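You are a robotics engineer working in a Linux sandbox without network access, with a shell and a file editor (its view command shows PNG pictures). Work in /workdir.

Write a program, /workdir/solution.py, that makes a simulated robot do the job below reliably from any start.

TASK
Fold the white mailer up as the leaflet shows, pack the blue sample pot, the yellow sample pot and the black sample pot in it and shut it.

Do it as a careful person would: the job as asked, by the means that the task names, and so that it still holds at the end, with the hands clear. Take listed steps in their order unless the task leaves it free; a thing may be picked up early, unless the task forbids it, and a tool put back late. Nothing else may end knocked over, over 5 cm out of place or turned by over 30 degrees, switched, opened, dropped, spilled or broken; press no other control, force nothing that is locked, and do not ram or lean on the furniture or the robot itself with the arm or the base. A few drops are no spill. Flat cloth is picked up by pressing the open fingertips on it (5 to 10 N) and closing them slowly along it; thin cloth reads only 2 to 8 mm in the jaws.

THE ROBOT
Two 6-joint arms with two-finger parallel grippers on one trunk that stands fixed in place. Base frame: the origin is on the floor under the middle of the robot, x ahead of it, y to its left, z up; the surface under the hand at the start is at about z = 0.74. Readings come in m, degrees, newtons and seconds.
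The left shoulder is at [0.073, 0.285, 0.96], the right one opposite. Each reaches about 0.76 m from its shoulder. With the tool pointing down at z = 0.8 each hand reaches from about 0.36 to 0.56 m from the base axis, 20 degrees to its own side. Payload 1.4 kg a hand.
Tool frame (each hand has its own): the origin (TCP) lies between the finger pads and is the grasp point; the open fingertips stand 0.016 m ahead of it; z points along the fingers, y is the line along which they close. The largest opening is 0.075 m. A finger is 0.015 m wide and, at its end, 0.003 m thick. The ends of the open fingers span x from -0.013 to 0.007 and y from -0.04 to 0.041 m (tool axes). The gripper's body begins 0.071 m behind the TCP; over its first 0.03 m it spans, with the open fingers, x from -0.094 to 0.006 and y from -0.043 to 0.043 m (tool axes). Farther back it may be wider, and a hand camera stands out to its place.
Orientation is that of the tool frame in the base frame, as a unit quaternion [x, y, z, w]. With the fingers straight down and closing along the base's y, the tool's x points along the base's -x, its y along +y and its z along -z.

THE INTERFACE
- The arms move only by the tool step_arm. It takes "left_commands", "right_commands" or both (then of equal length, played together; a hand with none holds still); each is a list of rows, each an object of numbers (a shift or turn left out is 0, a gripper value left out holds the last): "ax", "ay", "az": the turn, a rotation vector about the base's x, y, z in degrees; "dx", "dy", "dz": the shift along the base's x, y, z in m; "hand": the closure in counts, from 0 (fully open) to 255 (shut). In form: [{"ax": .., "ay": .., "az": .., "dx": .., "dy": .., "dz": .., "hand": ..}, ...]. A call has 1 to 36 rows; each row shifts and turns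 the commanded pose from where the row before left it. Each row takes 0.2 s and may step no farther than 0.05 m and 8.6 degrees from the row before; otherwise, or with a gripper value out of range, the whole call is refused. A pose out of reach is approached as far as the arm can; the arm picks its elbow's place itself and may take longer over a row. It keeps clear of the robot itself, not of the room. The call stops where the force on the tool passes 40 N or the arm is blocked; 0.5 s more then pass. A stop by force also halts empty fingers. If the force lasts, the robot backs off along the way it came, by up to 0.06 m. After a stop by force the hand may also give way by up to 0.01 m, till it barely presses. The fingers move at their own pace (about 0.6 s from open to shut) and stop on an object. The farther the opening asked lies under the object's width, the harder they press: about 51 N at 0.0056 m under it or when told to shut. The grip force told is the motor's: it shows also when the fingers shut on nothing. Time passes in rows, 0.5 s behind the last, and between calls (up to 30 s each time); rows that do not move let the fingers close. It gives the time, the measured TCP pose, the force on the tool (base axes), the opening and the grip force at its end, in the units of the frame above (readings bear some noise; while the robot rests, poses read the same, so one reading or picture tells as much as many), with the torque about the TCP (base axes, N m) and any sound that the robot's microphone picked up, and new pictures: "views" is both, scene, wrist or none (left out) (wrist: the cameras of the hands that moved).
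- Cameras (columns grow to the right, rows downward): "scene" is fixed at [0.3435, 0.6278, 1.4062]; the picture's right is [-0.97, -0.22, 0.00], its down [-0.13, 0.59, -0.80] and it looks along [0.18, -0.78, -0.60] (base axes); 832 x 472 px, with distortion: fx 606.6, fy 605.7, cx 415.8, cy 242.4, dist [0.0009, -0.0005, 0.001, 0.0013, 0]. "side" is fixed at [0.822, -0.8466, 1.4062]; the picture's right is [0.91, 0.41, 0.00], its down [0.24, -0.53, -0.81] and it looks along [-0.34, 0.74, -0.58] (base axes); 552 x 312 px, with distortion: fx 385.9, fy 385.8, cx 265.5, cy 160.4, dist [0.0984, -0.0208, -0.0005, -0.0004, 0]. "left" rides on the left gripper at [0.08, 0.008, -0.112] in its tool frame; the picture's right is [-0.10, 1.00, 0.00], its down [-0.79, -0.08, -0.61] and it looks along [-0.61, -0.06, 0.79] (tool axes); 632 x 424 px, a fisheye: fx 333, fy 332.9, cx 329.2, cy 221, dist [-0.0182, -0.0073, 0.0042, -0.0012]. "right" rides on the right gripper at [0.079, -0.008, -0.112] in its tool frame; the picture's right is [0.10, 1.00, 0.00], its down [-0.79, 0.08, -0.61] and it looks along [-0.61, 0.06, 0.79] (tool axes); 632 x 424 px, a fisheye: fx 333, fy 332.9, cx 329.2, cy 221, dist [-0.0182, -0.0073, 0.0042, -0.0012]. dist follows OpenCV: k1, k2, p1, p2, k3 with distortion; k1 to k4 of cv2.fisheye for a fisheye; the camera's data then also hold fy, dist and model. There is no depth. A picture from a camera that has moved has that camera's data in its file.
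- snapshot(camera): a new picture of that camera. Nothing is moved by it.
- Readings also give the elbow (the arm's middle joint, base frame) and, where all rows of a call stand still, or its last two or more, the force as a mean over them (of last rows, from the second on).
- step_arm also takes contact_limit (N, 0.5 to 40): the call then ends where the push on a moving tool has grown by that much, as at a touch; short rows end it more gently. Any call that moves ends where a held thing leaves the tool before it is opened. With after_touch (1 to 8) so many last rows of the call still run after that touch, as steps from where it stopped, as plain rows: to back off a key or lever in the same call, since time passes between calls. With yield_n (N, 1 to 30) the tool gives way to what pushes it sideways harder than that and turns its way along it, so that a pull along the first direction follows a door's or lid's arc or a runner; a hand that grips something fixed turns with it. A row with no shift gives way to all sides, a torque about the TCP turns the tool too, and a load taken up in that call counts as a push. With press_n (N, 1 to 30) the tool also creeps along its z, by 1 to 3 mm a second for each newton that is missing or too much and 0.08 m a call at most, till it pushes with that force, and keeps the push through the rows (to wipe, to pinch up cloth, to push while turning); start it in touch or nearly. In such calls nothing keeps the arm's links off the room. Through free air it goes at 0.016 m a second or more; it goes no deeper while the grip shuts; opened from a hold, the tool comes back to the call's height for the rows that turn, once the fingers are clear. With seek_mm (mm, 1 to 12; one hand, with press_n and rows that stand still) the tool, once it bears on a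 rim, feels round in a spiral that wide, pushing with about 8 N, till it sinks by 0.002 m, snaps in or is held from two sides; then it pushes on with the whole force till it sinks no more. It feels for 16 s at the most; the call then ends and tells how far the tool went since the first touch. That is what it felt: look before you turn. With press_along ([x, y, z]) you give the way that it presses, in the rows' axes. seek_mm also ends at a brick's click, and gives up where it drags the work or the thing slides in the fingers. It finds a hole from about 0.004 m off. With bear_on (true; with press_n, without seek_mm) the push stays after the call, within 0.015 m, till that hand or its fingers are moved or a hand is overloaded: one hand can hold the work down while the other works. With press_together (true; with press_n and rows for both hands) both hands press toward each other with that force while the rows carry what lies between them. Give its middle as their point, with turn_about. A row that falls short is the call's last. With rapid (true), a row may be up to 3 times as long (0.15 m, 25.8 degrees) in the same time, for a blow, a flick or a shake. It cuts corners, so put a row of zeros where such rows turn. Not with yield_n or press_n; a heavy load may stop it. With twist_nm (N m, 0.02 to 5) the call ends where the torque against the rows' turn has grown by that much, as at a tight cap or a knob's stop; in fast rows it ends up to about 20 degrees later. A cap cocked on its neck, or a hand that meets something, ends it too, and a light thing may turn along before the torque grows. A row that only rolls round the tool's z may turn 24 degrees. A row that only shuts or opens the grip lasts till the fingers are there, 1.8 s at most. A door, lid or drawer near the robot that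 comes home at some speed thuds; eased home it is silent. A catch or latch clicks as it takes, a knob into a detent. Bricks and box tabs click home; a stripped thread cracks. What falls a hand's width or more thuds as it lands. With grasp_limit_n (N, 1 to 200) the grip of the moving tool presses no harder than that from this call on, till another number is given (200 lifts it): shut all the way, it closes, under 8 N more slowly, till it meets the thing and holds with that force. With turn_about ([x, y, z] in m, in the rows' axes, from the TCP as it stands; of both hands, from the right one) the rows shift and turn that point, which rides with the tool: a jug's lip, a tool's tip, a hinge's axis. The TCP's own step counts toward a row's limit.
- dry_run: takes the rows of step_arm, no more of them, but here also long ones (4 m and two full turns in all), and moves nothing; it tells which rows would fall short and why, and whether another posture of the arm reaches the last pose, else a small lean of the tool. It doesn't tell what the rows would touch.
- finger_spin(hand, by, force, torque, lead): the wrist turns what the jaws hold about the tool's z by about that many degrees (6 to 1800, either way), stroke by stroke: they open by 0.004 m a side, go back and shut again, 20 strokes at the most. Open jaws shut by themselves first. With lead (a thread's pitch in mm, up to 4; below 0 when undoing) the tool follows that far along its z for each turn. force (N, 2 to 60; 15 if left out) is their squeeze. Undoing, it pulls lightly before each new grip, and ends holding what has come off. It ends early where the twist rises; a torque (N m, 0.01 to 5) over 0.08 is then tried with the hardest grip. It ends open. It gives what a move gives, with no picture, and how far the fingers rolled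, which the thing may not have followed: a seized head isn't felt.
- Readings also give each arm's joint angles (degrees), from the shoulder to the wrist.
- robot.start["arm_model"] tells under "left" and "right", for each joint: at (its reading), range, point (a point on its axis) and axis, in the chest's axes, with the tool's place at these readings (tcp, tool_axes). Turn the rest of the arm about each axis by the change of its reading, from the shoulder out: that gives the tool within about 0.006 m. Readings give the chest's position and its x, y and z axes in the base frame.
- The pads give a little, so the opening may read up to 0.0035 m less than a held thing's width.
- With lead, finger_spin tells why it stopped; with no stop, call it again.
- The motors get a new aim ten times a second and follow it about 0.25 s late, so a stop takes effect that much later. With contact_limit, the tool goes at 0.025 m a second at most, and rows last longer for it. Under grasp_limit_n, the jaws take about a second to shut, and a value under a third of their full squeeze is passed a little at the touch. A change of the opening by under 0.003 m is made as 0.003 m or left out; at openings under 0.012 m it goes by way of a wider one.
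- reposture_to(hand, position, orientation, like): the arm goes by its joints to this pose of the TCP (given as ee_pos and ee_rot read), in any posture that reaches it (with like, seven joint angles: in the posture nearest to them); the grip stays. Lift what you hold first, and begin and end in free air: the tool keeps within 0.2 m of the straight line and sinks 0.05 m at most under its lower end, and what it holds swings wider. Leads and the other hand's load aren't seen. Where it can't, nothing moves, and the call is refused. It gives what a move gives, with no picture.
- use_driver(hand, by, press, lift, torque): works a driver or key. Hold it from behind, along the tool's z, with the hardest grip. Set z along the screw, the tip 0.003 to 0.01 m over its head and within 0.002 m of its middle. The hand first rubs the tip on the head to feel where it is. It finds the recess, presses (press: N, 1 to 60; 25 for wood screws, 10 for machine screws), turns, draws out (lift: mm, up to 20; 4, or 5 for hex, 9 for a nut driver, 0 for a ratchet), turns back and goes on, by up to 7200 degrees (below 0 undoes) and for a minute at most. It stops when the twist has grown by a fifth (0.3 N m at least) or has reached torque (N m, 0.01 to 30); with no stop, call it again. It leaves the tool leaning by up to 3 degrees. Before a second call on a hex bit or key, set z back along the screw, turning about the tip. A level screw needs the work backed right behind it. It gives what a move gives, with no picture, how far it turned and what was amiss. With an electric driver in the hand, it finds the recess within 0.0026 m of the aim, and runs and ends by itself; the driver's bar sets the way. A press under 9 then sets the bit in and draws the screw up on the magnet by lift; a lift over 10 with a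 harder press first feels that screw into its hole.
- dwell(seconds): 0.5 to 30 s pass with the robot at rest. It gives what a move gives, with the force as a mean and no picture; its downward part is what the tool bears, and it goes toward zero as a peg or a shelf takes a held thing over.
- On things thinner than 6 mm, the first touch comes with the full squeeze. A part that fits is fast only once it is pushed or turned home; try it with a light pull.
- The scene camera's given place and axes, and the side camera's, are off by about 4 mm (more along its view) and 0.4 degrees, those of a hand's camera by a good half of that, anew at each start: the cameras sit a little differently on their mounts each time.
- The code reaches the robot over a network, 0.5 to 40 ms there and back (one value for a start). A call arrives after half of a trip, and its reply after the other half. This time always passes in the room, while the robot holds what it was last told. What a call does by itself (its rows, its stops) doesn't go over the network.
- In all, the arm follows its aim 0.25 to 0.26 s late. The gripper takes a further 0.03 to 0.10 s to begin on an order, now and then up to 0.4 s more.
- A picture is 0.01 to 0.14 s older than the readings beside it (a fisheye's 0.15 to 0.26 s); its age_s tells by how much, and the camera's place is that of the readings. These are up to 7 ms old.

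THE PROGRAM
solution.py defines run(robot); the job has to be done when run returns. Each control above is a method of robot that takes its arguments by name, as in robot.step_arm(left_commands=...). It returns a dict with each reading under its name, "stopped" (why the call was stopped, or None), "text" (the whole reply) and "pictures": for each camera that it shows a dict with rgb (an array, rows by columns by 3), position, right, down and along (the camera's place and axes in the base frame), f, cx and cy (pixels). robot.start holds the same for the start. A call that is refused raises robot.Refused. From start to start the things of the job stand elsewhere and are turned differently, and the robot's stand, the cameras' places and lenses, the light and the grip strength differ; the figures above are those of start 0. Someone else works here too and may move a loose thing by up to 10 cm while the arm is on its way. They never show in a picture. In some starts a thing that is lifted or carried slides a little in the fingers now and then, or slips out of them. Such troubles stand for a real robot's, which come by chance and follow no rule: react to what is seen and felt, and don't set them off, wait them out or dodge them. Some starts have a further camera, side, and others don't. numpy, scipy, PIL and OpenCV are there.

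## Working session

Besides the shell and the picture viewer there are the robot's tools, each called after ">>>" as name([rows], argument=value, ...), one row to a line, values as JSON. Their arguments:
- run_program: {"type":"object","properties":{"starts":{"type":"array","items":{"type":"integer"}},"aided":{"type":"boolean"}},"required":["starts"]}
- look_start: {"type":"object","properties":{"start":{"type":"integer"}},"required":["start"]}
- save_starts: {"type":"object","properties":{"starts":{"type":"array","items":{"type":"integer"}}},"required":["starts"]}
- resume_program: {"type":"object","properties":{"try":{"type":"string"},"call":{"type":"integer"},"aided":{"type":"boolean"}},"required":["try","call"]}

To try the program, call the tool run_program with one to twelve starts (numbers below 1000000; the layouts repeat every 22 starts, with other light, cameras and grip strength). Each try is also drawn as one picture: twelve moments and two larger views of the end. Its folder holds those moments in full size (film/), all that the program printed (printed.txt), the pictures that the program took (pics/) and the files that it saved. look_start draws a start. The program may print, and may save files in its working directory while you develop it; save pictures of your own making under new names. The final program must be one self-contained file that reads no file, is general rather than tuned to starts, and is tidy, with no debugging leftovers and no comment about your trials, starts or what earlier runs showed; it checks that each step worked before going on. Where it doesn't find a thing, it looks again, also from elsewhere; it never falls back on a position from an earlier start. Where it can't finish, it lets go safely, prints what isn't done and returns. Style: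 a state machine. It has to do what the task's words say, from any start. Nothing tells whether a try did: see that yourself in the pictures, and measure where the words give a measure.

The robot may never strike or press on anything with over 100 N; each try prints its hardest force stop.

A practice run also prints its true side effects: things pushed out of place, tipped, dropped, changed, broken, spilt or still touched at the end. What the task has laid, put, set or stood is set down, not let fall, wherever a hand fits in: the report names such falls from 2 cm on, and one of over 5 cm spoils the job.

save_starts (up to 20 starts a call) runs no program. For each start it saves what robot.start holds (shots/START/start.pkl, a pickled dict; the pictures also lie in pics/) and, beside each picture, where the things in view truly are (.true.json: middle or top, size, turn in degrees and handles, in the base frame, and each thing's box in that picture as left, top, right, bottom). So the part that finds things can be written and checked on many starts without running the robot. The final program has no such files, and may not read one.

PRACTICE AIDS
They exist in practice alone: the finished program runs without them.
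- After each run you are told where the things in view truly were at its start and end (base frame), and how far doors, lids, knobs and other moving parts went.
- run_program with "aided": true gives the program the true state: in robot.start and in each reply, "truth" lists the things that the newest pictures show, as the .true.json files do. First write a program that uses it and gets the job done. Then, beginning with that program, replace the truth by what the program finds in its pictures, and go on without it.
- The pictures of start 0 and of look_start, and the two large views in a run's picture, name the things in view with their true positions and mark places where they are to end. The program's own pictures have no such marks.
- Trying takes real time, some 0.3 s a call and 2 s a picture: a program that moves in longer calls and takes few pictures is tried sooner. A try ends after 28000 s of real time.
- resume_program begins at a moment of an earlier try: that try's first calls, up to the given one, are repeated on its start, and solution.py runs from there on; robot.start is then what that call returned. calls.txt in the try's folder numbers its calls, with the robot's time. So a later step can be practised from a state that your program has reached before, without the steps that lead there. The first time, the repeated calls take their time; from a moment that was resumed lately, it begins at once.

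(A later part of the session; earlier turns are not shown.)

```bash
cd /workdir; cat src/p3_robot.py
```

```text
# ---------------------------------------------------------------- the robot

JOINTS = [0, 1, 3, 4, 5, 6]
STIFFNESS = np.array([75e3, 75e3, 75e3, 11e3, 11e3, 10e3])  # of the joints, N mm per radian

Way = namedtuple('Way', 'pose jaws step force lever', defaults=(None,) * 5)


class Setback(Exception):
    """A step went wrong in a way that letting go and trying again may mend."""


def way(frame, point, axes, jaws=None, push=None, step=None, lever=TIP):
    """The tool's point lever at a point of the frame, pressing with push; jaws is the opening."""
    axes = frame.R @ axes
    force = None if push is None else frame.R @ push
    return Way(Frame(frame @ point - axes @ lever, axes), jaws, step, force, lever)


def jaws(opening):
    return Way(jaws=opening)


PAUSE = Way()
Row = namedtuple('Row', 'command jaws way')


def between(start, end, step, turn):
    """Evenly spaced poses after start up to end, at most step and turn apart."""
    twist = start.twist_to(end)
    count = int(np.ceil(max(np.linalg.norm(twist[:3]) / step,
                            np.degrees(np.linalg.norm(twist[3:])) / turn, 0.5) - 1e-3))
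    return [start.nudged(twist * k / count) for k in range(1, count + 1)]


def remaining(ways, first):
    """The waypoints from that one on, the first of them with the pose and opening then due."""
    if first == len(ways):
        return []
    due = ways[0]
    for target in ways[1:first + 1]:
        due = (target if target.pose else due)._replace(
            jaws=due.jaws if target.jaws is None else target.jaws)
    return [due, *ways[first + 1:]]


class Arm:
    """An arm's kinematics, with a learnt linear model of how far the tool is off its readings."""
    SPREAD = np.r_[[0.025] * 6, [10] * 3, [0.015] * 3, [0.001] * 3, [0.003] * 6, [0.25] * 6,
                   [1] * 12, [2.5] * 3, [0.004] * 3]
    NOISE = np.diag([0.8] * 3 + [0.002] * 3) ** 2

    def __init__(self, start, hand):
        model = start['arm_model'][hand]
        chest = np.array(start['chest position'])
        self.zero = np.radians(model['at'])[JOINTS]
        self.low, self.high = np.radians(model['range'])[JOINTS].T
        self.points = 1000 * (chest + model['point'])[JOINTS]
        self.axes = unit(np.array(model['axis'])[JOINTS])
        self.tool = Frame(1000 * (chest + model['tcp']),
                          Rotation.from_matrix(np.transpose(model['tool_axes'])).as_matrix())
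        self.forget()

    def forget(self):
        self.errors = np.zeros(len(self.SPREAD))
        self.covariance = np.diag(self.SPREAD ** 2)

    def links(self, q):
        """The tool's pose, its Jacobian, and each joint's place and link frame."""
        link, places, links = Frame(), [], []
        for point, axis, angle in zip(self.points, self.axes, q - self.zero):
            places.append(link @ point)
            turn = rot(axis * angle)
            link = link @ Frame(point - turn @ point, turn)
            links.append(link)
        pose = link @ self.tool
        axes = np.array([link.R @ axis for link, axis in zip(links, self.axes)])
        return pose, np.vstack([np.cross(axes, pose.p - places).T, axes.T]), places, links

    def solve(self, pose, q=None):
        """Joint angles for a pose, and the degrees left to their limits (below 0: out of reach)."""
        q = self.zero if q is None else q
        weights = np.array([1, 1, 1, 200, 200, 200])
        for _ in range(50):
            now, jacobian = self.links(q)[:2]
            error, jacobian = weights * now.twist_to(pose), weights[:, None] * jacobian
            if np.linalg.norm(error) < 0.05:
                return q, np.degrees(np.minimum(q - self.low, self.high - q).min())
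            step = np.linalg.solve(jacobian.T @ jacobian + 100 * np.eye(6), jacobian.T @ error)
            q = np.clip(q + step / max(1, abs(step).max() / 0.4), self.low - 0.2, self.high + 0.2)
        return q, -90

    def effects(self, q, lag=np.zeros(6), camera=False):
        """The twist of the tool (or of its camera) per unit of each error in the model."""
        pose, jacobian, places, links = self.links(q)
        masses = [(1, 1.4, (places[1] + places[2]) / 2), (2, 1.0, (places[2] + places[3]) / 2),
                  (3, 0.8, places[4]), (5, 0.8, pose @ (-30, 0, -100))]
        torques = np.array([
            sum(jacobian[3:, j] @ np.cross(centre - places[j], [0, 0, -0.0098 * mass])
                for link, mass, centre in masses if j <= link) for j in range(6)])

        def shifts(axes):
            return np.vstack([axes, np.zeros((3, 3))])

        def turns(centre, axes):
            return np.vstack([np.cross(axes.T, pose.p - centre).T, axes])

        sag, play = jacobian * torques, jacobian * np.tanh(torques / 0.05)
        return np.hstack([jacobian, shifts(np.eye(3)), turns(places[0], np.eye(3)),
                          sag[:, 1:4] * [1, 1, 3], sag[:, 3:], play[:, 3:], jacobian * lag,
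                          *[shifts(link.R) for link in links[:4]], camera * shifts(pose.R),
                          camera * turns(pose @ (80, 0, -112), pose.R)])

    def true(self, reading, q, lag=np.zeros(6)):
        return reading.nudged(self.effects(q, lag) @ self.errors)

    def command_for(self, pose, q):
        """The reading at which the tool truly has the pose, and the joint angles there."""
        for _ in range(2):
            q = self.solve(pose.nudged(-self.effects(q) @ self.errors), q)[0]
        return pose.nudged(-self.effects(q) @ self.errors), q

    def spared(self, pose, q):
        """The pose, tilted about the fingertips as far as the wrist's range demands."""
        excess = q - np.clip(q, self.low + 0.05, self.high - 0.05)
        wrist = [joint for joint in (3, 4) if excess[joint]]
        if not wrist:
            return pose
        tilts = np.vstack([np.cross(np.eye(3), -pose.R @ TIP).T, np.eye(3)])
        gains = np.linalg.lstsq(self.links(q)[1], tilts, rcond=None)[0]
        tilt = np.linalg.lstsq(gains[wrist], -excess[wrist], rcond=None)[0]
        return pose.nudged(np.r_[0, 0, 0, np.clip(tilt, -0.15, 0.15)], pose @ TIP)

    def loaded(self, target, q):
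        """The pose to aim for so that the soft joints press with the waypoint's force."""
        if target.force is None:
            return target.pose
        jacobian = self.links(self.solve(target.pose, q)[0])[1]
        wrench = np.r_[target.force, np.cross(target.pose.R @ target.lever, target.force)]
        return target.pose.nudged(jacobian @ (jacobian.T @ wrench / STIFFNESS))

    def learn(self, effects, correction, remaining):
        """Takes in a camera's measured correction, and the covariance that remains of it."""
        spread = effects @ self.covariance @ effects.T + self.NOISE
        gain = self.covariance @ effects.T @ np.linalg.inv(spread)
        self.errors = self.errors + gain @ correction
        self.covariance = self.covariance - gain @ (spread - remaining) @ gain.T


class Bot:
    """Moves the hands through true poses and takes pictures."""
    HAND_SHAPE = [((-8, 0, -8), 25), ((-30, 0, -45), 50), ((-42, 0, -100), 62),
                  ((-42, 0, -170), 55), ((85, 0, -120), 22)]

    def __init__(self, robot):
        self.robot = robot
        self.state = robot.start
        self.arms = {hand: Arm(robot.start, hand) for hand in HANDS}
        self.commands = {hand: self.reading(hand) for hand in HANDS}
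        self.adrift = set()  # hands whose commanded pose is unknown, as a row fell short
        self.clicks = 0

    def reading(self, hand):
        return Frame(1000 * np.array(self.state[hand + '_ee_pos']),
                     Rotation.from_quat(self.state[hand + '_ee_rot']).as_matrix())

    def joints(self, hand):
        return np.radians(self.state[hand + '_joint angles'])[JOINTS]

    def width(self, hand):
        return 1000 * self.state[hand + '_gripper_width']

    def lag(self, hand):
        """How far each joint trails its command."""
        arm, q = self.arms[hand], self.joints(hand)
        lag = arm.solve(self.commands[hand], q)[0] - arm.solve(self.reading(hand), q)[0]
        return np.clip(lag, -0.012, 0.012)

    def pose(self, hand):
        return self.arms[hand].true(self.reading(hand), self.joints(hand), self.lag(hand))

    def aim(self, hand):
        arm, command = self.arms[hand], self.commands[hand]
        return arm.true(command, arm.solve(command, self.joints(hand))[0])

    def reaches(self, hand, target):
        """Whether a hand can take the pose, with its camera clear of the robot's chest."""
        arm = self.arms[hand]
        command, q = arm.command_for(target.pose, self.joints(hand))
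        return (command @ (89, 0, -121))[0] > 180 and arm.solve(command, q)[1] > 6

    def rows(self, hand, ways, step, turn):
        """The rows that lead through the waypoints, by at most step and turn each."""
        arm, command, q = self.arms[hand], self.commands[hand], self.joints(hand)
        pose, rows = self.aim(hand), []
        for number, target in enumerate(ways):
            end = pose if target.pose is None else arm.loaded(target, q)
            for part in between(pose, end, target.step or step, turn):
                goal, q = arm.command_for(part, q)
                for command in between(command, arm.spared(goal, q), 49, 8.55):
                    rows.append(Row(command, target.jaws, number))
            pose = end
        return rows

    def send(self, rows, squeeze):
        arguments = {} if squeeze is None else {'grasp_limit_n': squeeze}
        for hand in rows:
            arguments[hand + '_commands'] = commands = []
            for row in rows[hand]:
                twist = self.commands[hand].twist_to(row.command)
                values = np.r_[twist[:3] / 1000, np.degrees(twist[3:])]
                commands.append(dict(zip(('dx', 'dy', 'dz', 'ax', 'ay', 'az'), values.tolist())))
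                if row.jaws is not None:
                    commands[-1]['hand'] = int(255 * (1 - min(row.jaws, OPEN) / OPEN))
                self.commands[hand] = row.command
        self.state = self.robot.step_arm(**arguments)
        heard = re.findall(r'^heard.*', self.state['text'], re.M)
        self.clicks += sum(line.count('click') for line in heard)

    def anchor(self, hand):
        """Sets a hand's commanded pose to where it is."""
        reading = self.reading(hand)
        try:
            self.state = self.robot.reposture_to(
                hand=hand, position=list(self.state[hand + '_ee_pos']),
                orientation=list(self.state[hand + '_ee_rot']),
                like=list(self.state[hand + '_joint angles']))
        except self.robot.Refused:
            return
        self.commands[hand] = reading
        self.adrift.discard(hand)

    def play(self, rows, squeeze):
        """Plays rows in step for the hands. Gives the row in which they were cut short, if any."""
        count = max(map(len, rows.values()))
        for path in rows.values():
            path += path[-1:] * (count - len(path))
        for first in range(0, count, 36):
            self.send({hand: path[first:first + 36] for hand, path in rows.items()}, squeeze)
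            text = self.state['text']
            if self.state['stopped']:
                self.commands = {hand: self.reading(hand) for hand in HANDS}
                self.adrift.clear()
                row = re.search(r'stopped in row (\d+)', text)
                return min(first + (int(row[1]) if row else 36), count) - 1
            short = dict(re.findall(r'(left|right) hand out of reach.*?row (\d+)', text))
            if short:
                row = first + min(map(int, short.values())) - 1
                self.commands |= {hand: path[row].command for hand, path in rows.items()}
                self.adrift |= short.keys()
                return row
        return None

    def both(self, ways, step=30, turn=7.5, squeeze=None):
        """Moves each hand through its waypoints, leaving out those that it can't reach."""
        for _ in range(6):
            for hand in self.adrift & ways.keys():
                self.anchor(hand)
            resting = {hand: [Way(self.aim(hand))] for hand in HANDS if hand not in ways}
            rows = {hand: self.rows(hand, ways[hand], step, turn) for hand in ways}
            row, stopped = self.play(rows, squeeze), self.state['stopped']
            if row is None:
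                return
            if stopped and 'left the tool' not in self.state['text']:
                raise Setback(stopped)
            # A flap that moves in the fingers ends the call too: go on from where it stopped.
            ways = {hand: remaining(ways[hand], path[row].way + (hand in self.adrift))
                    for hand, path in rows.items()} | (resting if stopped else {})
            ways = {hand: rest for hand, rest in ways.items() if rest}
            if not ways:
                return
        raise Setback('the hands are kept from their way')

    def move(self, hand, *ways, **options):
        self.both({hand: ways}, **options)

    def grip(self, hand, squeeze):
        """Shuts the jaws with that force and gives the opening that is left."""
        self.move(hand, jaws(0), squeeze=squeeze)
        return self.width(hand)

    def relax(self, hand):
        """Stops a hand pressing."""
        self.move(hand, Way(self.pose(hand)))

    def wait(self, seconds):
        self.state = self.robot.dwell(seconds=seconds)

    def spheres(self, hand):
        """Spheres that roughly fill a hand and its arm."""
        pose = self.pose(hand)
        places = self.arms[hand].links(self.joints(hand))[2]
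        joints = [pose @ (-42, 0, -200), places[3], places[2] + [0, 0, 30], places[1]]
        return [(pose @ centre, radius) for centre, radius in self.HAND_SHAPE] + [
            (a + (b - a) * share, 55) for a, b in zip(joints, joints[1:])
            for share in (0.25, 0.5, 0.75, 1)]

    def camera_effects(self, hand):
        return self.arms[hand].effects(self.joints(hand), self.lag(hand), camera=True)

    def picture(self, camera):
        data = self.robot.snapshot(camera=camera)['pictures'][camera]
        axes = Rotation.from_matrix(np.transpose([data['right'], data['down'], data['along']]))
        pose = Frame(1000 * np.array(data['position']), axes.as_matrix())
        obstacles = [sphere for hand in HANDS if hand != camera for sphere in self.spheres(hand)]
        if camera not in HANDS:
            return Picture(data, pose, pose.p, np.diag([6] * 3 + [0.008] * 3) ** 2, obstacles)
        arm, effects, tcp = self.arms[camera], self.camera_effects(camera), self.reading(camera).p
        twist = effects @ arm.errors
        spread = effects @ arm.covariance @ effects.T + arm.NOISE
        return Picture(data, pose.nudged(twist, tcp), tcp + twist[:3], spread, obstacles)
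```

```bash
cd /workdir; cat src/p1_geometry.py; cat dev/mk.py dev/pa.py dev/j.sh dev/ov.sh dev/lg.sh
```

```text
"""Folds a flat mailer, packs three sample pots in it and shuts it.

Lengths are in mm, angles in degrees and forces in N. The mailer's frame lies in the middle of
its base, with x toward the lid, y to the left and z up from the table.
"""
import re
from collections import Counter, namedtuple

import cv2
import numpy as np
from scipy.linalg import block_diag
from scipy.ndimage import gaussian_filter, map_coordinates
from scipy.spatial.transform import Rotation

HANDS = ('left', 'right')
SIDE = {'left': 1, 'right': -1}
OTHER = {'left': 'right', 'right': 'left'}
POTS = ('blue', 'yellow', 'black')
TABLE = 740.0
TIP = np.array([-1.5, 0.0, 17.0])  # the fingertips, in the tool's frame
OPEN = 75.0
POT_HEIGHT = 24.0


class Stuck(Exception):
    """The job can't go on."""


# ---------------------------------------------------------------- geometry

def rot(vector):
    """The matrix of a rotation vector in radians."""
    return cv2.Rodrigues(np.asarray(vector, float))[0]


def rotvec(matrix):
    return Rotation.from_matrix(matrix).as_rotvec()


def rx(angle):
    return rot([np.radians(angle), 0, 0])


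def ry(angle):
    return rot([0, np.radians(angle), 0])


def rz(angle):
    return rot([0, 0, np.radians(angle)])


def polar(angle, radius=1.0):
    return radius * np.array([np.cos(np.radians(angle)), np.sin(np.radians(angle))])


def wrap(angle):
    return (angle + 180) % 360 - 180


def unit(vectors):
    return vectors / (np.linalg.norm(vectors, axis=-1, keepdims=True) + 1e-12)


def tool(heading, pitch=0, roll=0):
    """Fingers down, then swung toward the heading by pitch and to the left of it by roll."""
    return rz(heading) @ rx(roll) @ ry(-pitch) @ np.diag([-1.0, 1.0, -1.0])


class Frame:
    """A place p and axes R; frame @ other composes frames or maps points."""

    def __init__(self, p=(0, 0, 0), R=np.eye(3)):
        self.p = np.array(p, float)
        self.R = R

    def __matmul__(self, other):
        if isinstance(other, Frame):
            return Frame(self @ other.p, self.R @ other.R)
        return np.asarray(other, float) @ self.R.T + self.p

    def inv(self):
        return Frame(-self.R.T @ self.p, self.R.T)

    @property
    def yaw(self):
        return np.degrees(np.arctan2(-self.R[0, 1], self.R[1, 1]))

    def nudged(self, twist, pivot=None):
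        """Shifted by twist[:3] and turned by twist[3:] (radians) about the pivot."""
        pivot = self.p if pivot is None else pivot
        turn = rot(twist[3:])
        return Frame(pivot + twist[:3] + turn @ (self.p - pivot), turn @ self.R)

    def twist_to(self, other):
        return np.r_[other.p - self.p, rotvec(other.R @ self.R.T)]

    def toward(self, other, share, pivot=(0, 0, 0)):
        """Part of the way to another frame, with the local point pivot going straight."""
        start = self @ pivot
        twist = np.r_[other @ pivot - start, rotvec(other.R @ self.R.T)]
        return self.nudged(share * twist, start)


def on_table(x, y, yaw):
    return Frame((x, y, TABLE), rz(yaw))


WORLD = on_table(0, 0, 0)


# ---------------------------------------------------------------- the mailer

Panel = namedtuple('Panel', 'parent pivot axis outline normals')
# Along outlines: how wide the card's cut side looks, and whether the face is turned from the light.
Edges = namedtuple('Edges', 'points normals tangents cuts shaded panels')
CARD = 3.0


def make_panels():
    """The flat blank: each panel with its hinge and its counter-clockwise outline."""
    panels = {}

    def add(name, parent, pivot, axis, outline):
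        outline = cv2.convexHull(np.array(outline, np.float32))[:, 0].astype(float)
        normals = unit(np.roll(outline, -1, 0) - outline) @ [[0, -1], [1, 0]]
        panels[name] = Panel(parent, np.r_[pivot, CARD / 2], np.r_[axis, 0.0], outline, normals)

    def mirrored(points, sx, sy):
        return [(sx * x, sy * y) for x, y in points]

    def rectangle(x0, x1, y0, y1):
        return [(x0, y0), (x1, y0), (x1, y1), (x0, y1)]

    tuck = [(244, 76.7), (280, 76.7), (289, 75), (296, 70), (300, 63), (300.7, 56)]
    ear = [(64.8, 90), (122.6, 90), (120.4, 122), (107.7, 146), (68.5, 146), (64.8, 142)]
    wing = [(127, 82), (237.5, 82), (218.7, 134.6), (178, 134.6), (150, 117), (140, 108),
            (134, 100), (129, 90)]
    inner = [(-59.2, 163.1), (59.2, 163.1), (56.3, 223), (-56.3, 223)]
    add('base', None, (0, 0), (0, 0), rectangle(-61.5, 61.5, -93.2, 93.2))
    add('front wall', 'base', (-61.5, 0), (0, 1), rectangle(-124.3, -61.5, -90, 90))
    add('back wall', 'base', (61.5, 0), (0, -1), rectangle(61.5, 124.5, -90, 90))
    add('lid', 'back wall', (124.5, 0), (0, -1), rectangle(124.5, 244, -82, 82))
    add('tuck flap', 'lid', (244, 0), (0, -1), tuck + mirrored(tuck, 1, -1))
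    for side, m in SIDE.items():
        add(side + ' front ear', 'front wall', (0, 90 * m), (m, 0), mirrored(ear, -1, m))
        add(side + ' back ear', 'back wall', (0, 90 * m), (m, 0), mirrored(ear, 1, m))
        add(side + ' wing', 'lid', (0, 82 * m), (m, 0), mirrored(wing, 1, m))
        add(side + ' outer wall', 'base', (0, 93.2 * m), (m, 0),
            rectangle(-63, 63, 93.2 * m, 156.2 * m))
        add(side + ' wall top', side + ' outer wall', (0, 156.2 * m), (m, 0),
            rectangle(-59.2, 59.2, 156.2 * m, 163.1 * m))
        add(side + ' inner wall', side + ' wall top', (0, 163.1 * m), (m, 0),
            mirrored(inner, 1, m))
    return panels


PANELS = make_panels()
HINGES = list(PANELS)[1:]
OUTLINE = np.vstack([np.c_[p.outline, np.zeros(len(p.outline))] for p in PANELS.values()])


def within(panel, points, margin=0.0):
    """Which points of the flat blank lie on the panel, grown by the margin."""
    reach = (panel.outline * panel.normals).sum(1) + margin
    return (points[..., :2] @ panel.normals.T <= reach).all(-1)


def chain(name):
    """The hinges between a panel and the base."""
    return [] if name == 'base' else [name] + chain(PANELS[name].parent)


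def outline_samples(name, spacing=5.0):
    """Points round a panel, their outward normals, and the panel across each (or '')."""
    panel = PANELS[name]
    points, normals = [], []
    for a, b, normal in zip(panel.outline, np.roll(panel.outline, -1, 0), panel.normals):
        count = int(np.linalg.norm(b - a) / spacing)
        for i in range(count):
            points.append(np.r_[a + (b - a) * (i + 0.5) / count, CARD / 2])
            normals.append(np.r_[normal, 0])
    points, normals = np.array(points), np.array(normals)
    across = np.full(len(points), '', object)
    for other in PANELS:
        if other != name:
            across[within(PANELS[other], points + 0.5 * normals)] = other
    return points, normals, across


SAMPLES = {name: outline_samples(name) for name in PANELS}
CARRIES = np.array([[hinge in chain(name) for hinge in HINGES] for name in PANELS])


class Mailer:
    """Where the mailer's base lies and how far each hinge is folded."""

    def __init__(self, pose, angles=None):
        self.pose = pose
        self.angles = dict.fromkeys(HINGES, 0.0) | (angles or {})

    def changed(self, pose=None, angles=None):
        return Mailer(pose or self.pose, self.angles | (angles or {}))

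    def frames(self):
        """For each panel, the map from the flat blank to the room."""
        frames = {'base': self.pose}
        for name in HINGES:
            panel = PANELS[name]
            turn = rot(panel.axis * np.radians(self.angles[name]))
            frames[name] = frames[panel.parent] @ Frame(panel.pivot - turn @ panel.pivot, turn)
        return frames

    def hides(self, points, eye):
        """Which points the card hides from the eye."""
        hidden = np.zeros(len(points), bool)
        distance = np.linalg.norm(points - eye, axis=1)
        for name, frame in self.frames().items():
            inverse = frame.inv()
            a, b = inverse @ points, inverse @ eye
            share = (CARD / 2 - a[:, 2]) / (b[2] - a[:, 2] + 1e-9)
            crosses = (share * distance > 4) & (share < 1) & (abs(a[:, 2] - CARD / 2) > 1.6)
            hidden |= crosses & within(PANELS[name], a + share[:, None] * (b - a), 1.5)
        return hidden

    def edges(self, eye, below='base'):
        """The outlines that an eye sees, of a panel and those that hang on it."""
        frames = self.frames()
        facing = {name: unit(eye - frame @ SAMPLES[name][0].mean(0)) @ frame.R[:, 2]
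                  for name, frame in frames.items()}
        parts = []
        for number, (name, frame) in enumerate(frames.items()):
            covered = name.endswith('ear') and self.angles[name.split()[0] + ' inner wall'] > 60
            if covered or below not in chain(name) + ['base']:
                continue
            points, normals, across = SAMPLES[name]
            rim = np.isin(across, [other for other in PANELS if facing[other] * facing[name] < 0])
            keep = ((across == '') | rim) & (abs(facing[name]) > 0.12)
            face = np.sign(facing[name]) * frame.R[:, 2]
            normals = normals @ frame.R.T
            tangents = np.cross(frame.R[:, 2], normals)
            out = unit(np.cross(tangents, eye - frame @ points))
            out *= np.sign((out * normals).sum(1))[:, None]
            points = frame @ points + np.where(rim[:, None], out, face) * CARD / 2
            cuts = ~rim * np.maximum(-CARD * out @ face, 0)
            flags = np.tile([face[2] < 0.8, number], (len(points), 1))
            parts.append(np.c_[points, out, tangents, cuts, flags][keep])
        parts = np.vstack(parts)
        parts = parts[~self.hides(parts[:, :3], eye)]
        return Edges(*np.split(parts[:, :9], 3, 1), parts[:, 9], *parts[:, 10:].T.astype(int))
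#!/usr/bin/env python3
"mk.py [-r run:call] [-s stop,states] [-w watch,states] [-c cams] [-k keys] [-p patch.py] | final"
import argparse,glob
a=argparse.ArgumentParser(); a.add_argument('final',nargs='?')
for k in 'rswckp': a.add_argument('-'+k,default='')
a.add_argument('-o',action='store_true'); a=a.parse_args(); s=''.join(open(f).read() for f in sorted(glob.glob('/workdir/src/p*.py')))
if not a.final:
    L=lambda x:[v for v in x.split(',') if v]; r=None
    if a.r: r=[(sorted(glob.glob(f'/workdir/runs/{int(n.split("/")[0]):03d}_start{(n+"/*").split("/")[1]}'))[-1].split('/')[-1],int(c)) for n,c in (x.split(':') for x in L(a.r))]; print(r)
    s+=f'\nRESUME={r}; ORACLE={a.o}; STOP={L(a.s)}; WATCH={L(a.w)}; WATCHCAM={L(a.c or "side")}; KEYS={L(a.k)}\n'+(open(a.p).read() if a.p else '')+open('/workdir/dev/hooks.py').read()
open('/workdir/solution.py','w').write(s)
# inject: the tuck flap is let go too early, once, so that it lands outside the front wall
_ot=Job.tuck_in
def _tuck(s):
    if _D.get('k') or not s.holding: return _ot(s)
    _D['k']=1; _ob=Bot.both; n=[0]
    def both(b,ways,**k):
        if len(ways)==2:
            n[0]+=1
            if n[0]>=3:
                if n[0]==3: _ob(b,{'left':[way(s.box,(-130,-35,130),tool(0,40))]})
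                ways={'right':[w._replace(force=None) for w in ways['right']]}
                _ob(b,ways,**k); 
                if n[0]==5: raise StopIteration
                return
        _ob(b,ways,**k)
    Bot.both=both; op=Bot.pose
    Bot.pose=lambda b,h:op(b,h) if h=='right' or n[0]<3 else Frame(s.held_lid('right')@(35,-35,165)-TIP)
    try: _ot(s)
    except (StopIteration,Setback) as x: print('inj',x)
    Bot.both=_ob; Bot.pose=op
    s.expect({'lid': 69, 'tuck flap': 103}, under(s.held_lid('right')))
    return 'shut_lid'
Job.tuck_in=_tuck
#!/bin/bash
# j.sh run [width]: log with truth joined to its line
d=$(ls -dv /workdir/runs/$(printf %03d ${1%/*})_start$( [[ $1 == */* ]] && echo ${1#*/} || echo '*') | tail -1)
awk '/^      true/{sub(/^ +true/,"");printf " |%s",$0;next}{printf "\n%s",$0}END{print ""}' $d/log.txt | sed 's/^ *//; s/ F([^)]*)//g' | cut -c1-${2:-175}
#!/bin/bash
# ov.sh run : setbacks, oracles and ends
for d in $(ls -dv /workdir/runs/$(printf %03d $1)_start*); do echo "== ${d##*_}"; awk '/^#[0-9]+ t=/{n=$1} /^ +#[0-9]+/{n=$1} /^[a-z_]+: |^STUCK|^DONE|ORACLE|MISFIT|Traceback|Error/{print n, substr($0,1,110)} /SHORT/{i=index($0,"SHORT"); print n, substr($0,i-12,130)}' $d/log.txt | awk '{k=$0; sub(/^[^ ]+ /,"",k); if(k==p){c++} else {if(c) print "    x" c+1; c=0; print}; p=k} END{if(c) print "    x" c+1}'; done
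#!/bin/bash
# lg.sh run/start from to
d=$(ls -d /workdir/runs/$(printf %03d ${1%/*})_start${1#*/} | tail -1)
awk -v a=$2 -v b=$3 '{ if (match($0,/#[0-9]+/) && RSTART<6) n=substr($0,RSTART+1,RLENGTH-1)+0; if (n>=a && n<=b) print }' $d/log.txt | cut -c1-${4:-190}
```

```bash
cd /workdir; cat dev/hooks.py; dev/j.sh 90 200 | awk '/== tuck_in/{c++} c>=1' | sed -n 1,140p | grep -v '^$' | cut -c1-200 | head -120
```

```text
# ================= development hooks
import pickle as _pk, sys as _sys, time as _time, traceback as _tb
np.set_printoptions(precision=1,suppress=True,linewidth=200)
_ab=lambda k:''.join(w[0] for w in k.split()) if k!='left wing' and k!='right wing' else k[0]+'W'
_f=lambda v:'('+' '.join(f'{x:.0f}' for x in v)+')'
def _o(P):
    "heading, pitch, roll as in tool()"
    R=P.R@np.diag([-1.,1,-1]); return '({:.0f} {:.0f} {:.1f})'.format(*(Rotation.from_matrix(R).as_euler('ZXY',degrees=True)[[0,2,1]]*[1,-1,1]))
class _Spy:
    def __init__(s,robot,n=0): s.r=robot; s.n=n; s.start=robot.start; s.Refused=robot.Refused; s.T={}; s.t=0
    def __getattr__(s,k):
        def f(**kw):
            r=getattr(s.r,k)(**kw); s.n+=1; s.t=r.get("time_s") or s.t
            if k=='snapshot':
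                for t in r.get('truth') or []: s.T[t['name'].replace('white mailer','').strip().replace('lid wing','wing')]=dict(t,n=s.n)
            return r
        return f
def _truth(spy,age=3):
    T=spy.T; 
    if '' not in T: return None
    m=T['']; c=np.array(m['centre'][:2]); a0=np.radians(m['yaw']+90); z=0
    for k,v in {'back wall':(61.5,0),'front wall':(-61.5,0),'left outer wall':(0,93.2),'right outer wall':(0,-93.2)}.items():
        if k in T and T[k]['n']>=m['n']-1: z+=complex(*(np.array(T[k]['pivot'][:2])-c))*np.conj(complex(*v))
    a=a0+0.5*np.angle(z*np.exp(-1j*a0)) if z else a0
    return Mailer(on_table(*c*1000,np.degrees(a)),{k:T[k]['now'] for k in HINGES if k in T})
_D=dict(shots=[],states={},job=None,gauge=None)
def _w(f,name):
    def deco(g):
        old=getattr(f,name); setattr(f,name,lambda *a,**k:g(old,*a,**k))
    return deco
@_w(Bot,'picture')
def _(old,s,cam):
    p=old(s,cam); M=_truth(s.robot); j=_D['job']; _D['pics']=_D.get('pics',[])[-2:]+[p]
    _D['shots'].append(dict(n=s.robot.n,cam=cam,state=j.state,lens=dict(p.lens,rgb=cv2.imencode('.jpg',p.lens['rgb'],[1,96,cv2.IMWRITE_JPEG_SAMPLING_FACTOR,cv2.IMWRITE_JPEG_SAMPLING_FACTOR_444])[1]),pose=(p.pose.p,p.pose.R),pivot=p.pivot,spread=p.spread,obstacles=p.obstacles,true=M and (M.pose.p,M.pose.R,M.angles),model=j.mailer and (j.mailer.pose.p,j.mailer.pose.R,j.mailer.angles),holding=set(j.holding),pots={k:t['centre'] for k,t in s.robot.T.items() if k.endswith('pot') and 'centre' in t}))
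    return p
@_w(Bot,'send')
def _(old,s,rows,sq):
    old(s,rows,sq); j=_D['job']
    extra=[l[:(260 if 'reach' in l else 70)].replace('out of reach, approached as far as the arm can','SHORT') for l in s.state['text'].split('\n') if l and not l.startswith(('stops so far','time_s','left_','right_','chest','left joints','right joints'))]
    B=(j.box if j.mailer else WORLD)
    print(f'   #{s.robot.n}',*[f'{h[0]}{_f(B.inv()@s.pose(h)@TIP)} o{_o(B.inv()@s.pose(h))} e{_f(B.R.T@(s.reading(h).p-s.commands[h].p))} F{_f(B.R.T@s.state[h+"_ft_force"])} w{s.width(h):.1f}'+(f' g{s.state[h+"_finger_force"]:.0f}' if j.state=='latch_side' else '') for h in rows],*(['!']+extra if extra else []))
    if j.state in WATCH and not _D.get('in'):
        for c in WATCHCAM: _peek(j,{'hand':j.hand,'other':OTHER[j.hand]}.get(c,c))
        M=_truth(s.robot)
        if M: print('      true',_pose(M,j),s.robot.T['']['tilt'],*[f'{_ab(k)} {a:.0f}'+'?'*(s.robot.T.get(k,{'n':0})['n']<=s.robot.n-len(WATCHCAM)) for k,a in M.angles.items() if _ab(k) in KEYS or _ab(k) in [j.hand[0]+x[1:] for x in KEYS if x[0]=='h']])
def _peek(j,c):
    j.bot.picture(c)
def _pose(M,j):
    d=j.box.inv()@(_D['gauge'] or Frame())@M.pose; return np.r_[d.p[:2],d.yaw]
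@_w(Job,'look')
def _(old,s,*a,**k):
    e=s.mailer; _D['in']=1
    try: P=old(s,*a,**k)
    except Setback as x:
        if not ORACLE or 'not found' not in str(x): raise
        print('  ORACLE not found'); P=_D['pics'][-3:]
    finally: _D['in']=0
    M=_truth(s.bot.robot); d=e.pose.inv()@s.mailer.pose; m=s.mailer; _D['shots'][-1].update(fit=(m.pose.p,m.pose.R,m.angles),doubts=a[0] if a else None,gauge=_D['gauge'] and (_D['gauge'].p,_D['gauge'].R))
    o=f'  #{s.bot.robot.n} look {_f([*m.pose.p[:2],m.pose.yaw])} moved{_f([*d.p[:2],d.yaw])} sup {support(P,m)[0]:.2f}'
    ks=[h for h in HINGES if a and a[0] and h in a[0] or M and abs(M.angles[h]-m.angles[h])>5]
    if M: o+=f' err{_pose(M,s)}'
    print(o,' '.join(f'{_ab(h)} {m.angles[h]:.0f}'+(f'/{M.angles[h]:.0f}' if M else '') for h in ks))
    if M and _D['gauge']:
        bad={h:M.angles[h] for h in HINGES if abs(M.angles[h]-m.angles[h])>(5 if a and a[0] and h in a[0] else 12) and s.bot.robot.T.get(h,{'n':-9})['n']>=s.bot.robot.n-2}
        er=_pose(M,s); far=np.hypot(*er[:2])>5 or abs(er[2])>2.5
        show=[f'{_ab(h)} {m.angles[h]:.0f}/{a:.0f}' for h,a in bad.items() if not(h.endswith(('inner wall','wall top')) and a>60)]
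        if show or far: print('  ORACLE' if ORACLE else '  MISFIT',*show,f'pose{er}'*int(far))
        if (bad or far) and ORACLE: s.expect(bad,_D['gauge']@M.pose if far else None)
    return P
@_w(Job,'find_pots')
def _(old,s):
    old(s); T=s.bot.robot.T; G=_D['gauge'] or Frame()
    print(f'  #{s.bot.robot.n} pots far',s.table.far,*[f'{c}{_f(p)}'+(f'err{_f(p-(G@(np.array(T[c+" sample pot"]["centre"])*1000))[:2])}' if c+' sample pot' in T else '') for c,p in s.pots.items()])
@_w(Bot,'anchor')
def _(old,s,h):
    old(s,h); print(f'  #{s.robot.n} anchor',h,'refused'*(h in s.adrift))
@_w(Arm,'learn')
def _(old,s,H,c,r):
    old(s,H,c,r); _D.setdefault('cal',[]).append(f'{np.linalg.norm(c[:3]):.0f}/{np.degrees(np.linalg.norm(c[3:])):.1f}')
def _state(name):
    @_w(Job,name)
    def _(old,s):
        r=s.bot.robot; s.bot.robot=None; s.visits[s.state,s.hand]-=1; _D['states'][r.n]=_pk.dumps(_flat((s.__dict__,_D['gauge']))); s.bot.robot=r; s.visits[s.state,s.hand]+=1
        print(f'#{r.n} t={r.t:.0f} real={_time.time()-_D["t0"]:.0f} == {name} {s.hand}')
        if name in STOP: raise KeyboardInterrupt
        n=old(s)
        if name=='survey': _D['gauge']=None
        if name=='calibrate':
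            print('  cal',*_D.pop('cal',[])); M=_truth(r)
            if M: _D['gauge']=s.box@M.pose.inv(); print('  gauge',_f((s.box.p-M.pose.p)[:2]))
        return n
def _flat(o):
    if isinstance(o,(Frame,Mailer,Table,Bot,Arm)): return {'__c':type(o).__name__,'d':_flat(o.__dict__)}
    if type(o) is dict: return {k:_flat(v) for k,v in o.items() if k not in('pictures','truth')}
    if type(o) in(list,tuple): return type(o)(map(_flat,o))
    return o
def _fat(o):
    if type(o) is dict and '__c' in o: x=object.__new__(globals()[o['__c']]); x.__dict__.update(_fat(o['d'])); return x
    if type(o) is dict: return {k:_fat(v) for k,v in o.items()}
    if type(o) in(list,tuple): return type(o)(map(_fat,o))
    return o
_names=list(Job.__dict__); 
for _n in _names[_names.index('survey'):]:
    if callable(Job.__dict__[_n]) and not _n.startswith('_'): _state(_n)
def run(robot):
    so=_sys.stdout; _sys.stdout=open('log.txt','w',buffering=1); _D['t0']=_time.time()
    global RESUME
    if RESUME:
        def dist(r):
            q=_pk.loads(_pk.load(open(f'/workdir/runs/{r[0]}/states.pkl','rb'))[r[1]])[0]['bot']['d']['state']
            return sum(np.abs(np.subtract(q[k],robot.start[k])).sum() for k in ('left_joint angles','right_joint angles','time_s'))
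        RESUME=min(RESUME,key=dist); print('resume',RESUME,round(dist(RESUME),1))
    spy=_Spy(robot,RESUME[1] if RESUME else 0)
    if RESUME:
        st=_pk.load(open(f'/workdir/runs/{RESUME[0]}/states.pkl','rb')); _D['states']={k:v for k,v in st.items() if k<=RESUME[1]}
        d,_D['gauge']=_fat(_pk.loads(st[RESUME[1]])); job=object.__new__(Job); job.__dict__.update(d); job.bot.robot=spy; job.__dict__.setdefault('fast',set())
        if 'PATCH' in globals(): PATCH(job)
    else: job=Job(spy)
    _D['job']=job
    try:
        try: job.run(); print('DONE')
        except (Stuck,robot.Refused) as e: print('STUCK',job.state,e); job.let_go()
    except KeyboardInterrupt: pass
    except Exception: _tb.print_exc(file=_sys.stdout,limit=-4)
    finally:
        print(f'#{spy.n} t={spy.t:.0f} real={_time.time()-_D["t0"]:.0f} end')
        _pk.dump(_D['states'],open('states.pkl','wb')); _pk.dump(_D['shots'],open('shots2.pkl','wb')); _sys.stdout.close(); _sys.stdout=so
    print(*open('log.txt').read().split('\n')[-3:])
#434 t=774 real=135 == tuck_in right
#435 l(-98 348 159) o(6 15 -0.2) e(-1 1 -1) w75.0
#436 r(109 16 129) o(112 70 -1.6) e(-6 -1 1) w4.8
#437 r(61 3 97) o(115 64 -57.9) e(-6 1 2) w4.8
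#438 l(-64 -34 148) o(0 9 0.3) e(1 1 -3) w0.0
#439 l(-70 -34 136) o(0 15 -0.4) e(2 -1 14) w0.0 r(-1 -50 95) o(98 63 -58.4) e(-6 2 -0) w4.8
#440 l(-60 -32 96) o(1 41 0.8) e(-9 2 5) w0.0 r(-2 -51 94) o(99 63 -59.2) e(12 -7 8) w4.8
#441 l(-48 -31 93) o(-12 -180 0.0) e(0 1 -4) w0.0
#442 r(-2 -48 96) o(97 64 -58.0) e(-8 4 0) w4.8
#443 r(-2 -49 96) o(97 64 -58.0) e(-8 4 0) w4.8
#444 r(-6 -49 86) o(100 61 -68.9) e(-7 3 1) w4.8
inj 
#444 t=795 real=166 == shut_lid right
#445 l(-28 2 103) o(0 15 -0.2) e(3 -1 7) w0.0 | [5.6 1.7 0.3] 0 l 68 tf 44 lW 103 rW 172
#447 r(-22 -147 94) o(93 51 -69.3) e(-6 2 -6) w35.7 | [4.4 0.9 0.2] 0 l 68 tf 44 lW 103 rW 103
#449 l(-35 3 67) o(-0 15 0.1) e(13 -11 25) w0.0 | [4.4 0.9 0.3] 0 l 87 tf 32 lW 103 rW 103
#452 l(-35 2 131) o(-0 14 0.5) e(1 2 -5) w0.0 | [4.4 0.9 0.2] 0 l 55 tf 34 lW 103 rW 103
#453 t=812 real=192 == check right
#455 l(-47 162 189) o(-72 28 0.1) e(4 0 -2) w75.0 r(-122 -126 186) o(49 27 -0.4) e(-7 0 -3) w74.8
#457 look (436 56 12) moved(5 2 -0) sup 0.83 err[-0.3 -1.2  0.5] l 53/54 tf 81/34 lbe 90/0 lW 102/103 lwt 102/82 liw 86/97 rfe 90/0 rbe 90/0 rW 103/103 rwt 92/81 riw 84/98
MISFIT tf 81/34 
#458 l(-41 320 159) o(-12 14 -0.1) e(1 1 -2) w75.0 r(-194 -383 154) o(-11 14 0.0) e(-5 2 -5) w74.8
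#458 t=825 real=205 == take_lid right
#459 l(-52 162 191) o(-71 28 -0.0) e(1 1 1) w75.0 r(-119 -126 186) o(48 26 -0.2) e(-5 0 -4) w74.8
#461 look (436 55 12) moved(-0 -1 -0) sup 0.85 err[ 0.  -0.4  0.5] l 53/54 tf 56/34 lbe 90/0 lW 102/103 lwt 102/82 liw 86/97 rfe 90/0 rbe 90/0 rW 103/103 rwt 92/81 riw 82/98
MISFIT tf 56/34 
#462 l(-41 320 159) o(-12 15 -0.1) e(1 -0 -1) w75.0 r(-195 -383 155) o(-11 14 0.3) e(-5 1 -4) w74.8
#463 l(16 125 121) o(-90 71 56.6) e(3 2 3) w64.0 r(5 -120 114) o(91 70 -56.4) e(-6 1 -4) w63.8
#464 l(-2 45 100) o(-94 69 55.8) e(3 4 -1) w14.3 r(-11 -40 102) o(91 72 -58.6) e(-3 -3 3) w12.3
#465 l(1 45 103) o(-93 69 56.3) e(3 2 0) w6.6 r(-9 -40 104) o(91 71 -58.8) e(-6 0 2) w7.8
#466 l(1 45 103) o(-93 69 56.2) e(2 2 0) w6.6
#467 l(2 46 103) o(-93 70 56.2) e(1 1 0) w6.6
#468 r(-9 -40 104) o(91 71 -58.7) e(-6 0 2) w7.8
#469 r(-13 -40 103) o(91 70 -59.7) e(-3 -0 -0) w7.8
#469 t=844 real=227 == check_wings right
#470 r(-9 -53 101) o(91 72 -57.5) e(-10 8 3) w14.0
#471 r(-8 -53 103) o(91 71 -57.9) e(-8 8 5) w6.6
#472 r(-12 -51 102) o(92 70 -59.1) e(-4 1 0) w6.6
#473 l(-14 154 107) o(-90 55 55.5) e(2 2 1) w25.8
#474 r(46 -49 145) o(91 72 -5.4) e(-2 2 6) w6.6
#475 l(-54 163 190) o(-71 28 0.0) e(1 2 0) w74.6
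#477 look (436 45 7) moved(5 -11 -4) sup 0.76 err[0.3 4.2 0. ] tf 56/32 lbe 90/0 lW 106/103 lwt 102/82 liw 86/97 rfe 90/0 rbe 90/0 rW 173/172 rwt 93/81 riw 82/98
MISFIT tf 56/32 
#477 t=862 real=258 == tuck_in right
#478 l(-66 328 160) o(-8 15 -0.5) e(-1 2 0) w74.6
#479 r(57 -33 141) o(100 73 -6.7) e(-3 0 1) w6.6
#480 r(-3 -37 102) o(104 66 -58.7) e(-5 0 1) w6.6
#481 l(-66 -33 147) o(0 9 0.3) e(-1 1 -3) w0.0
#482 l(-73 -30 124) o(0 14 0.6) e(0 1 2) w0.0 r(-11 -41 103) o(100 66 -58.5) e(-5 0 0) w6.6
#483 l(-63 -24 101) o(0 39 2.1) e(-15 8 -3) w0.0 r(-12 -41 100) o(100 66 -59.0) e(12 -7 7) w6.9
#484 l(-50 -27 96) o(-0 49 1.8) e(-22 8 -8) w0.0 r(-5 -46 100) o(98 65 -58.8) e(23 -13 10) w6.9
#485 l(-44 -29 90) o(-0 49 1.6) e(-25 6 -10) w0.0 r(-3 -48 99) o(99 65 -58.9) e(25 -15 9) w7.1
#486 l(-42 -29 68) o(-1 49 2.1) e(-24 8 -14) w0.0 r(-2 -47 103) o(102 60 -73.2) e(31 -15 28) w6.9
#487 l(-73 -33 79) o(-0 50 -0.2) e(2 1 -3) w0.0 r(-3 -47 103) o(106 57 -74.7) e(8 -4 16) w7.0
#487 t=881 real=289 == shut_lid right
#488 l(-26 1 103) o(-0 15 -0.4) e(5 -1 8) w0.0 | [ 9.8 -1.7 -7.5] 3 l 68 tf 56 lW 103 rW 172
#490 r(-32 -148 98) o(94 49 -71.4) e(-8 1 -6) w35.7 | [ 3.8 -0.8 -6. ] 0 l 67 tf 56 lW 103 rW 103
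#492 l(-34 3 67) o(0 15 0.2) e(15 -10 27) w0.0 | [ 3.8 -0.8 -6. ] 0 l 87 tf 42 lW 103 rW 103
#495 l(-35 3 131) o(0 15 0.4) e(1 2 -5) w0.0 | [ 2.8 -0.6 -5.9] 0 l 54 tf 44 lW 103 rW 103
#496 t=899 real=318 == check right
#498 l(-59 158 189) o(-69 28 -0.1) e(2 -1 -1) w75.0 r(-115 -131 186) o(52 27 -0.5) e(-6 0 -4) w74.8
#500 look (456 48 3) moved(3 0 -6) sup 0.86 err[ 0.3 -0.7  0.3] l 52/54 tf 88/44 lbe 90/0 lW 101/103 lwt 103/82 liw 86/97 rfe 90/0 rbe 90/0 rW 103/103 rwt 95/81 riw 82/98
MISFIT tf 88/44 
#501 l(-109 320 159) o(-3 15 -0.2) e(1 2 -1) w75.0 r(-154 -401 155) o(-2 14 0.1) e(-7 0 -5) w74.8
#501 t=912 real=332 == take_lid right
#502 l(-77 156 192) o(-62 28 0.0) e(0 4 1) w75.0 r(-102 -144 184) o(57 26 0.1) e(-8 -1 -6) w74.8
#504 look (455 48 3) moved(-0 -0 -0) sup 0.92 err[ 0.6 -0.7  0.4] l 53/54 lbe 90/0 lW 102/103 lwt 103/82 liw 85/97 rfe 90/0 rbe 90/0 rW 103/103 rwt 96/81 riw 81/98
#505 l(-107 320 160) o(-3 15 -0.2) e(2 2 0) w75.0 r(-153 -400 157) o(-2 14 0.1) e(-7 1 -3) w74.8
#506 l(2 177 105) o(-86 71 52.3) e(-13 55 -14) w23.7 r(-12 -182 102) o(85 70 -51.7) e(-27 -60 -16) w24.5 ! left hand SHORT: row 18 (row 18: joint 6 at its end (1 is at the shoulder); short by 0.006 m 
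#507 anchor left 
#508 l(5 174 109) o(-86 71 52.9) e(-10 52 -10) w63.7 r(-4 -171 98) o(90 70 -55.8) e(-18 -49 -20) w24.5 ! left hand SHORT: row 1 (row 1: joint 6 at its end (1 is at the shoulder); short by 0.016 m and 
#509 anchor left 
#510 l(14 122 121) o(-90 72 55.8) e(1 0 3) w63.7 r(5 -122 114) o(91 70 -56.1) e(-8 -0 -4) w64.5
#511 l(-4 43 102) o(-90 73 56.2) e(1 3 2) w12.7 r(-11 -42 103) o(91 72 -57.7) e(-5 -4 2) w14.0
#512 l(-2 42 105) o(-90 73 56.7) e(-1 1 2) w7.3 r(-8 -41 106) o(90 72 -58.1) e(-5 -1 3) w7.6
#513 l(-2 42 105) o(-90 73 56.7) e(-1 1 2) w7.3
#514 l(-2 42 105) o(-90 73 56.7) e(0 -0 0) w7.3
#515 r(-8 -41 106) o(90 72 -58.1) e(-5 -1 3) w7.6
#516 r(-12 -42 107) o(90 71 -59.0) e(-4 -2 1) w7.6
#516 t=934 real=358 == check_wings right
#517 r(-12 -55 104) o(91 71 -57.7) e(-10 9 5) w14.0
#518 r(-10 -55 106) o(90 72 -58.1) e(-9 8 7) w6.3
#519 r(-15 -53 108) o(90 71 -58.9) e(-4 1 2) w6.4
#520 l(-16 145 108) o(-91 55 55.2) e(0 -2 -1) w26.3
#521 r(43 -54 144) o(90 72 -5.5) e(-4 2 3) w6.2
#522 l(-83 148 189) o(-61 28 0.1) e(-0 -0 -1) w75.0
#524 look (452 41 -2) moved(5 -5 -3) sup 0.82 err[0.  3.1 0.4] lbe 90/0 lW 104/103 lwt 101/82 liw 87/97 rfe 90/0 rbe 90/0 rW 174/172 rwt 94/81 riw 83/98
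#524 t=953 real=391 == tuck_in right
#525 l(-133 313 160) o(1 15 -0.1) e(-1 -1 -0) w75.0
#526 r(49 -25 143) o(108 72 -6.6) e(-2 -0 2) w6.2
#527 r(-13 -39 103) o(112 66 -59.1) e(-5 -1 0) w6.0
#528 l(-65 -34 148) o(0 9 0.6) e(1 1 -3) w0.0
#529 l(-73 -31 121) o(-0 14 1.0) e(0 1 -1) w0.0 r(-12 -45 103) o(98 66 -58.7) e(-5 1 -0) w6.0
#530 l(-62 -26 100) o(0 39 2.4) e(-15 6 -6) w0.0 r(-14 -45 102) o(98 67 -58.3) e(11 -6 8) w6.2
#531 l(-50 -34 99) o(-0 50 0.8) e(-20 1 -10) w0.0 r(-11 -46 101) o(98 66 -58.6) e(19 -9 10) w6.2
#532 l(-49 -38 96) o(-1 50 -0.0) e(-23 -2 -5) w0.0 r(-10 -47 101) o(98 65 -58.6) e(20 -10 10) w6.2
#533 l(-50 -34 65) o(-1 50 0.8) e(-23 4 -11) w0.0 r(-6 -48 102) o(99 63 -71.7) e(28 -12 25) w6.9
#534 l(-76 -34 79) o(0 49 0.3) e(-1 1 -3) w0.0 r(-9 -49 95) o(103 58 -72.4) e(3 -2 7) w6.2
#534 t=972 real=424 == shut_lid right
#535 l(-26 -0 103) o(0 15 -0.4) e(5 -2 8) w0.0 | [13.1 -2.8 -5.9] 2 l 69 tf 58 lW 103 rW 172
#537 r(-28 -149 95) o(93 50 -70.7) e(-8 1 -7) w36.1 | [10.3 -1.3 -5.2] 0 l 69 tf 57 lW 103 rW 103
#539 l(-35 1 68) o(0 15 0.2) e(14 -12 27) w0.0 | [10.3 -1.3 -5.2] 0 l 87 tf 44 lW 103 rW 103
#542 l(-35 3 131) o(0 15 0.8) e(1 2 -5) w0.0 | [ 9.3 -1.2 -5.2] 0 l 54 tf 46 lW 103 rW 103
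#543 t=990 real=450 == check right
#545 l(-59 158 189) o(-69 28 0.3) e(1 -1 -1) w75.0 r(-117 -131 185) o(51 27 -0.4) e(-7 0 -4) w75.0
#547 look (456 50 4) moved(9 -1 -6) sup 0.86 err[ 0.2 -0.6  0.4] l 52/54 tf 90/46 lbe 90/0 lW 102/103 lwt 102/82 liw 86/97 rfe 90/0 rbe 90/0 rW 102/103 rwt 95/81 riw 82/98
MISFIT tf 90/46 
#548 l(-103 316 161) o(-4 15 -0.1) e(1 -1 1) w75.0 r(-163 -400 158) o(-3 14 0.2) e(-8 1 -2) w75.0
#548 t=1002 real=459 == take_lid right
#549 l(-74 153 190) o(-64 28 0.2) e(1 1 0) w75.0 r(-104 -143 187) o(56 26 -0.3) e(-8 -2 -3) w75.0
#551 look (455 49 4) moved(-0 -1 -0) sup 0.91 err[0.7 0.6 0.6] l 53/54 lbe 90/0 lW 102/103 lwt 103/82 liw 85/97 rfe 90/0 rbe 90/0 rW 103/103 rwt 96/81 riw 81/98
#552 l(-103 320 160) o(-4 15 0.1) e(1 1 -0) w75.0 r(-159 -400 155) o(-3 14 0.1) e(-7 -0 -5) w75.0
#553 l(-1 173 103) o(-87 71 53.6) e(-14 52 -17) w24.2 r(-13 -182 101) o(85 70 -51.4) e(-26 -60 -17) w23.8 ! left hand SHORT: row 18 (row 18: joint 6 at its end (1 is at the shoulder); short by 0.004 m
#554 anchor left 
#555 l(6 169 109) o(-87 72 54.4) e(-8 47 -11) w64.3 r(-5 -171 98) o(90 70 -56.2) e(-18 -48 -21) w23.8 ! left hand SHORT: row 1 (row 1: joint 6 at its end (1 is at the shoulder); short by 0.011 m and 2
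#556 anchor left 
#557 l(13 122 119) o(-90 72 56.0) e(0 -0 1) w64.3 r(5 -121 115) o(90 71 -56.4) e(-7 -0 -2) w63.8
#558 l(-3 44 100) o(-90 73 56.5) e(2 4 0) w14.6 r(-11 -42 103) o(91 72 -58.3) e(-4 -4 3) w12.5
#559 l(-1 44 103) o(-91 72 56.5) e(1 2 1) w7.6 r(-9 -41 105) o(91 72 -58.6) e(-6 -1 3) w7.1
#560 l(-1 44 103) o(-91 72 56.5) e(1 2 1) w7.4
```

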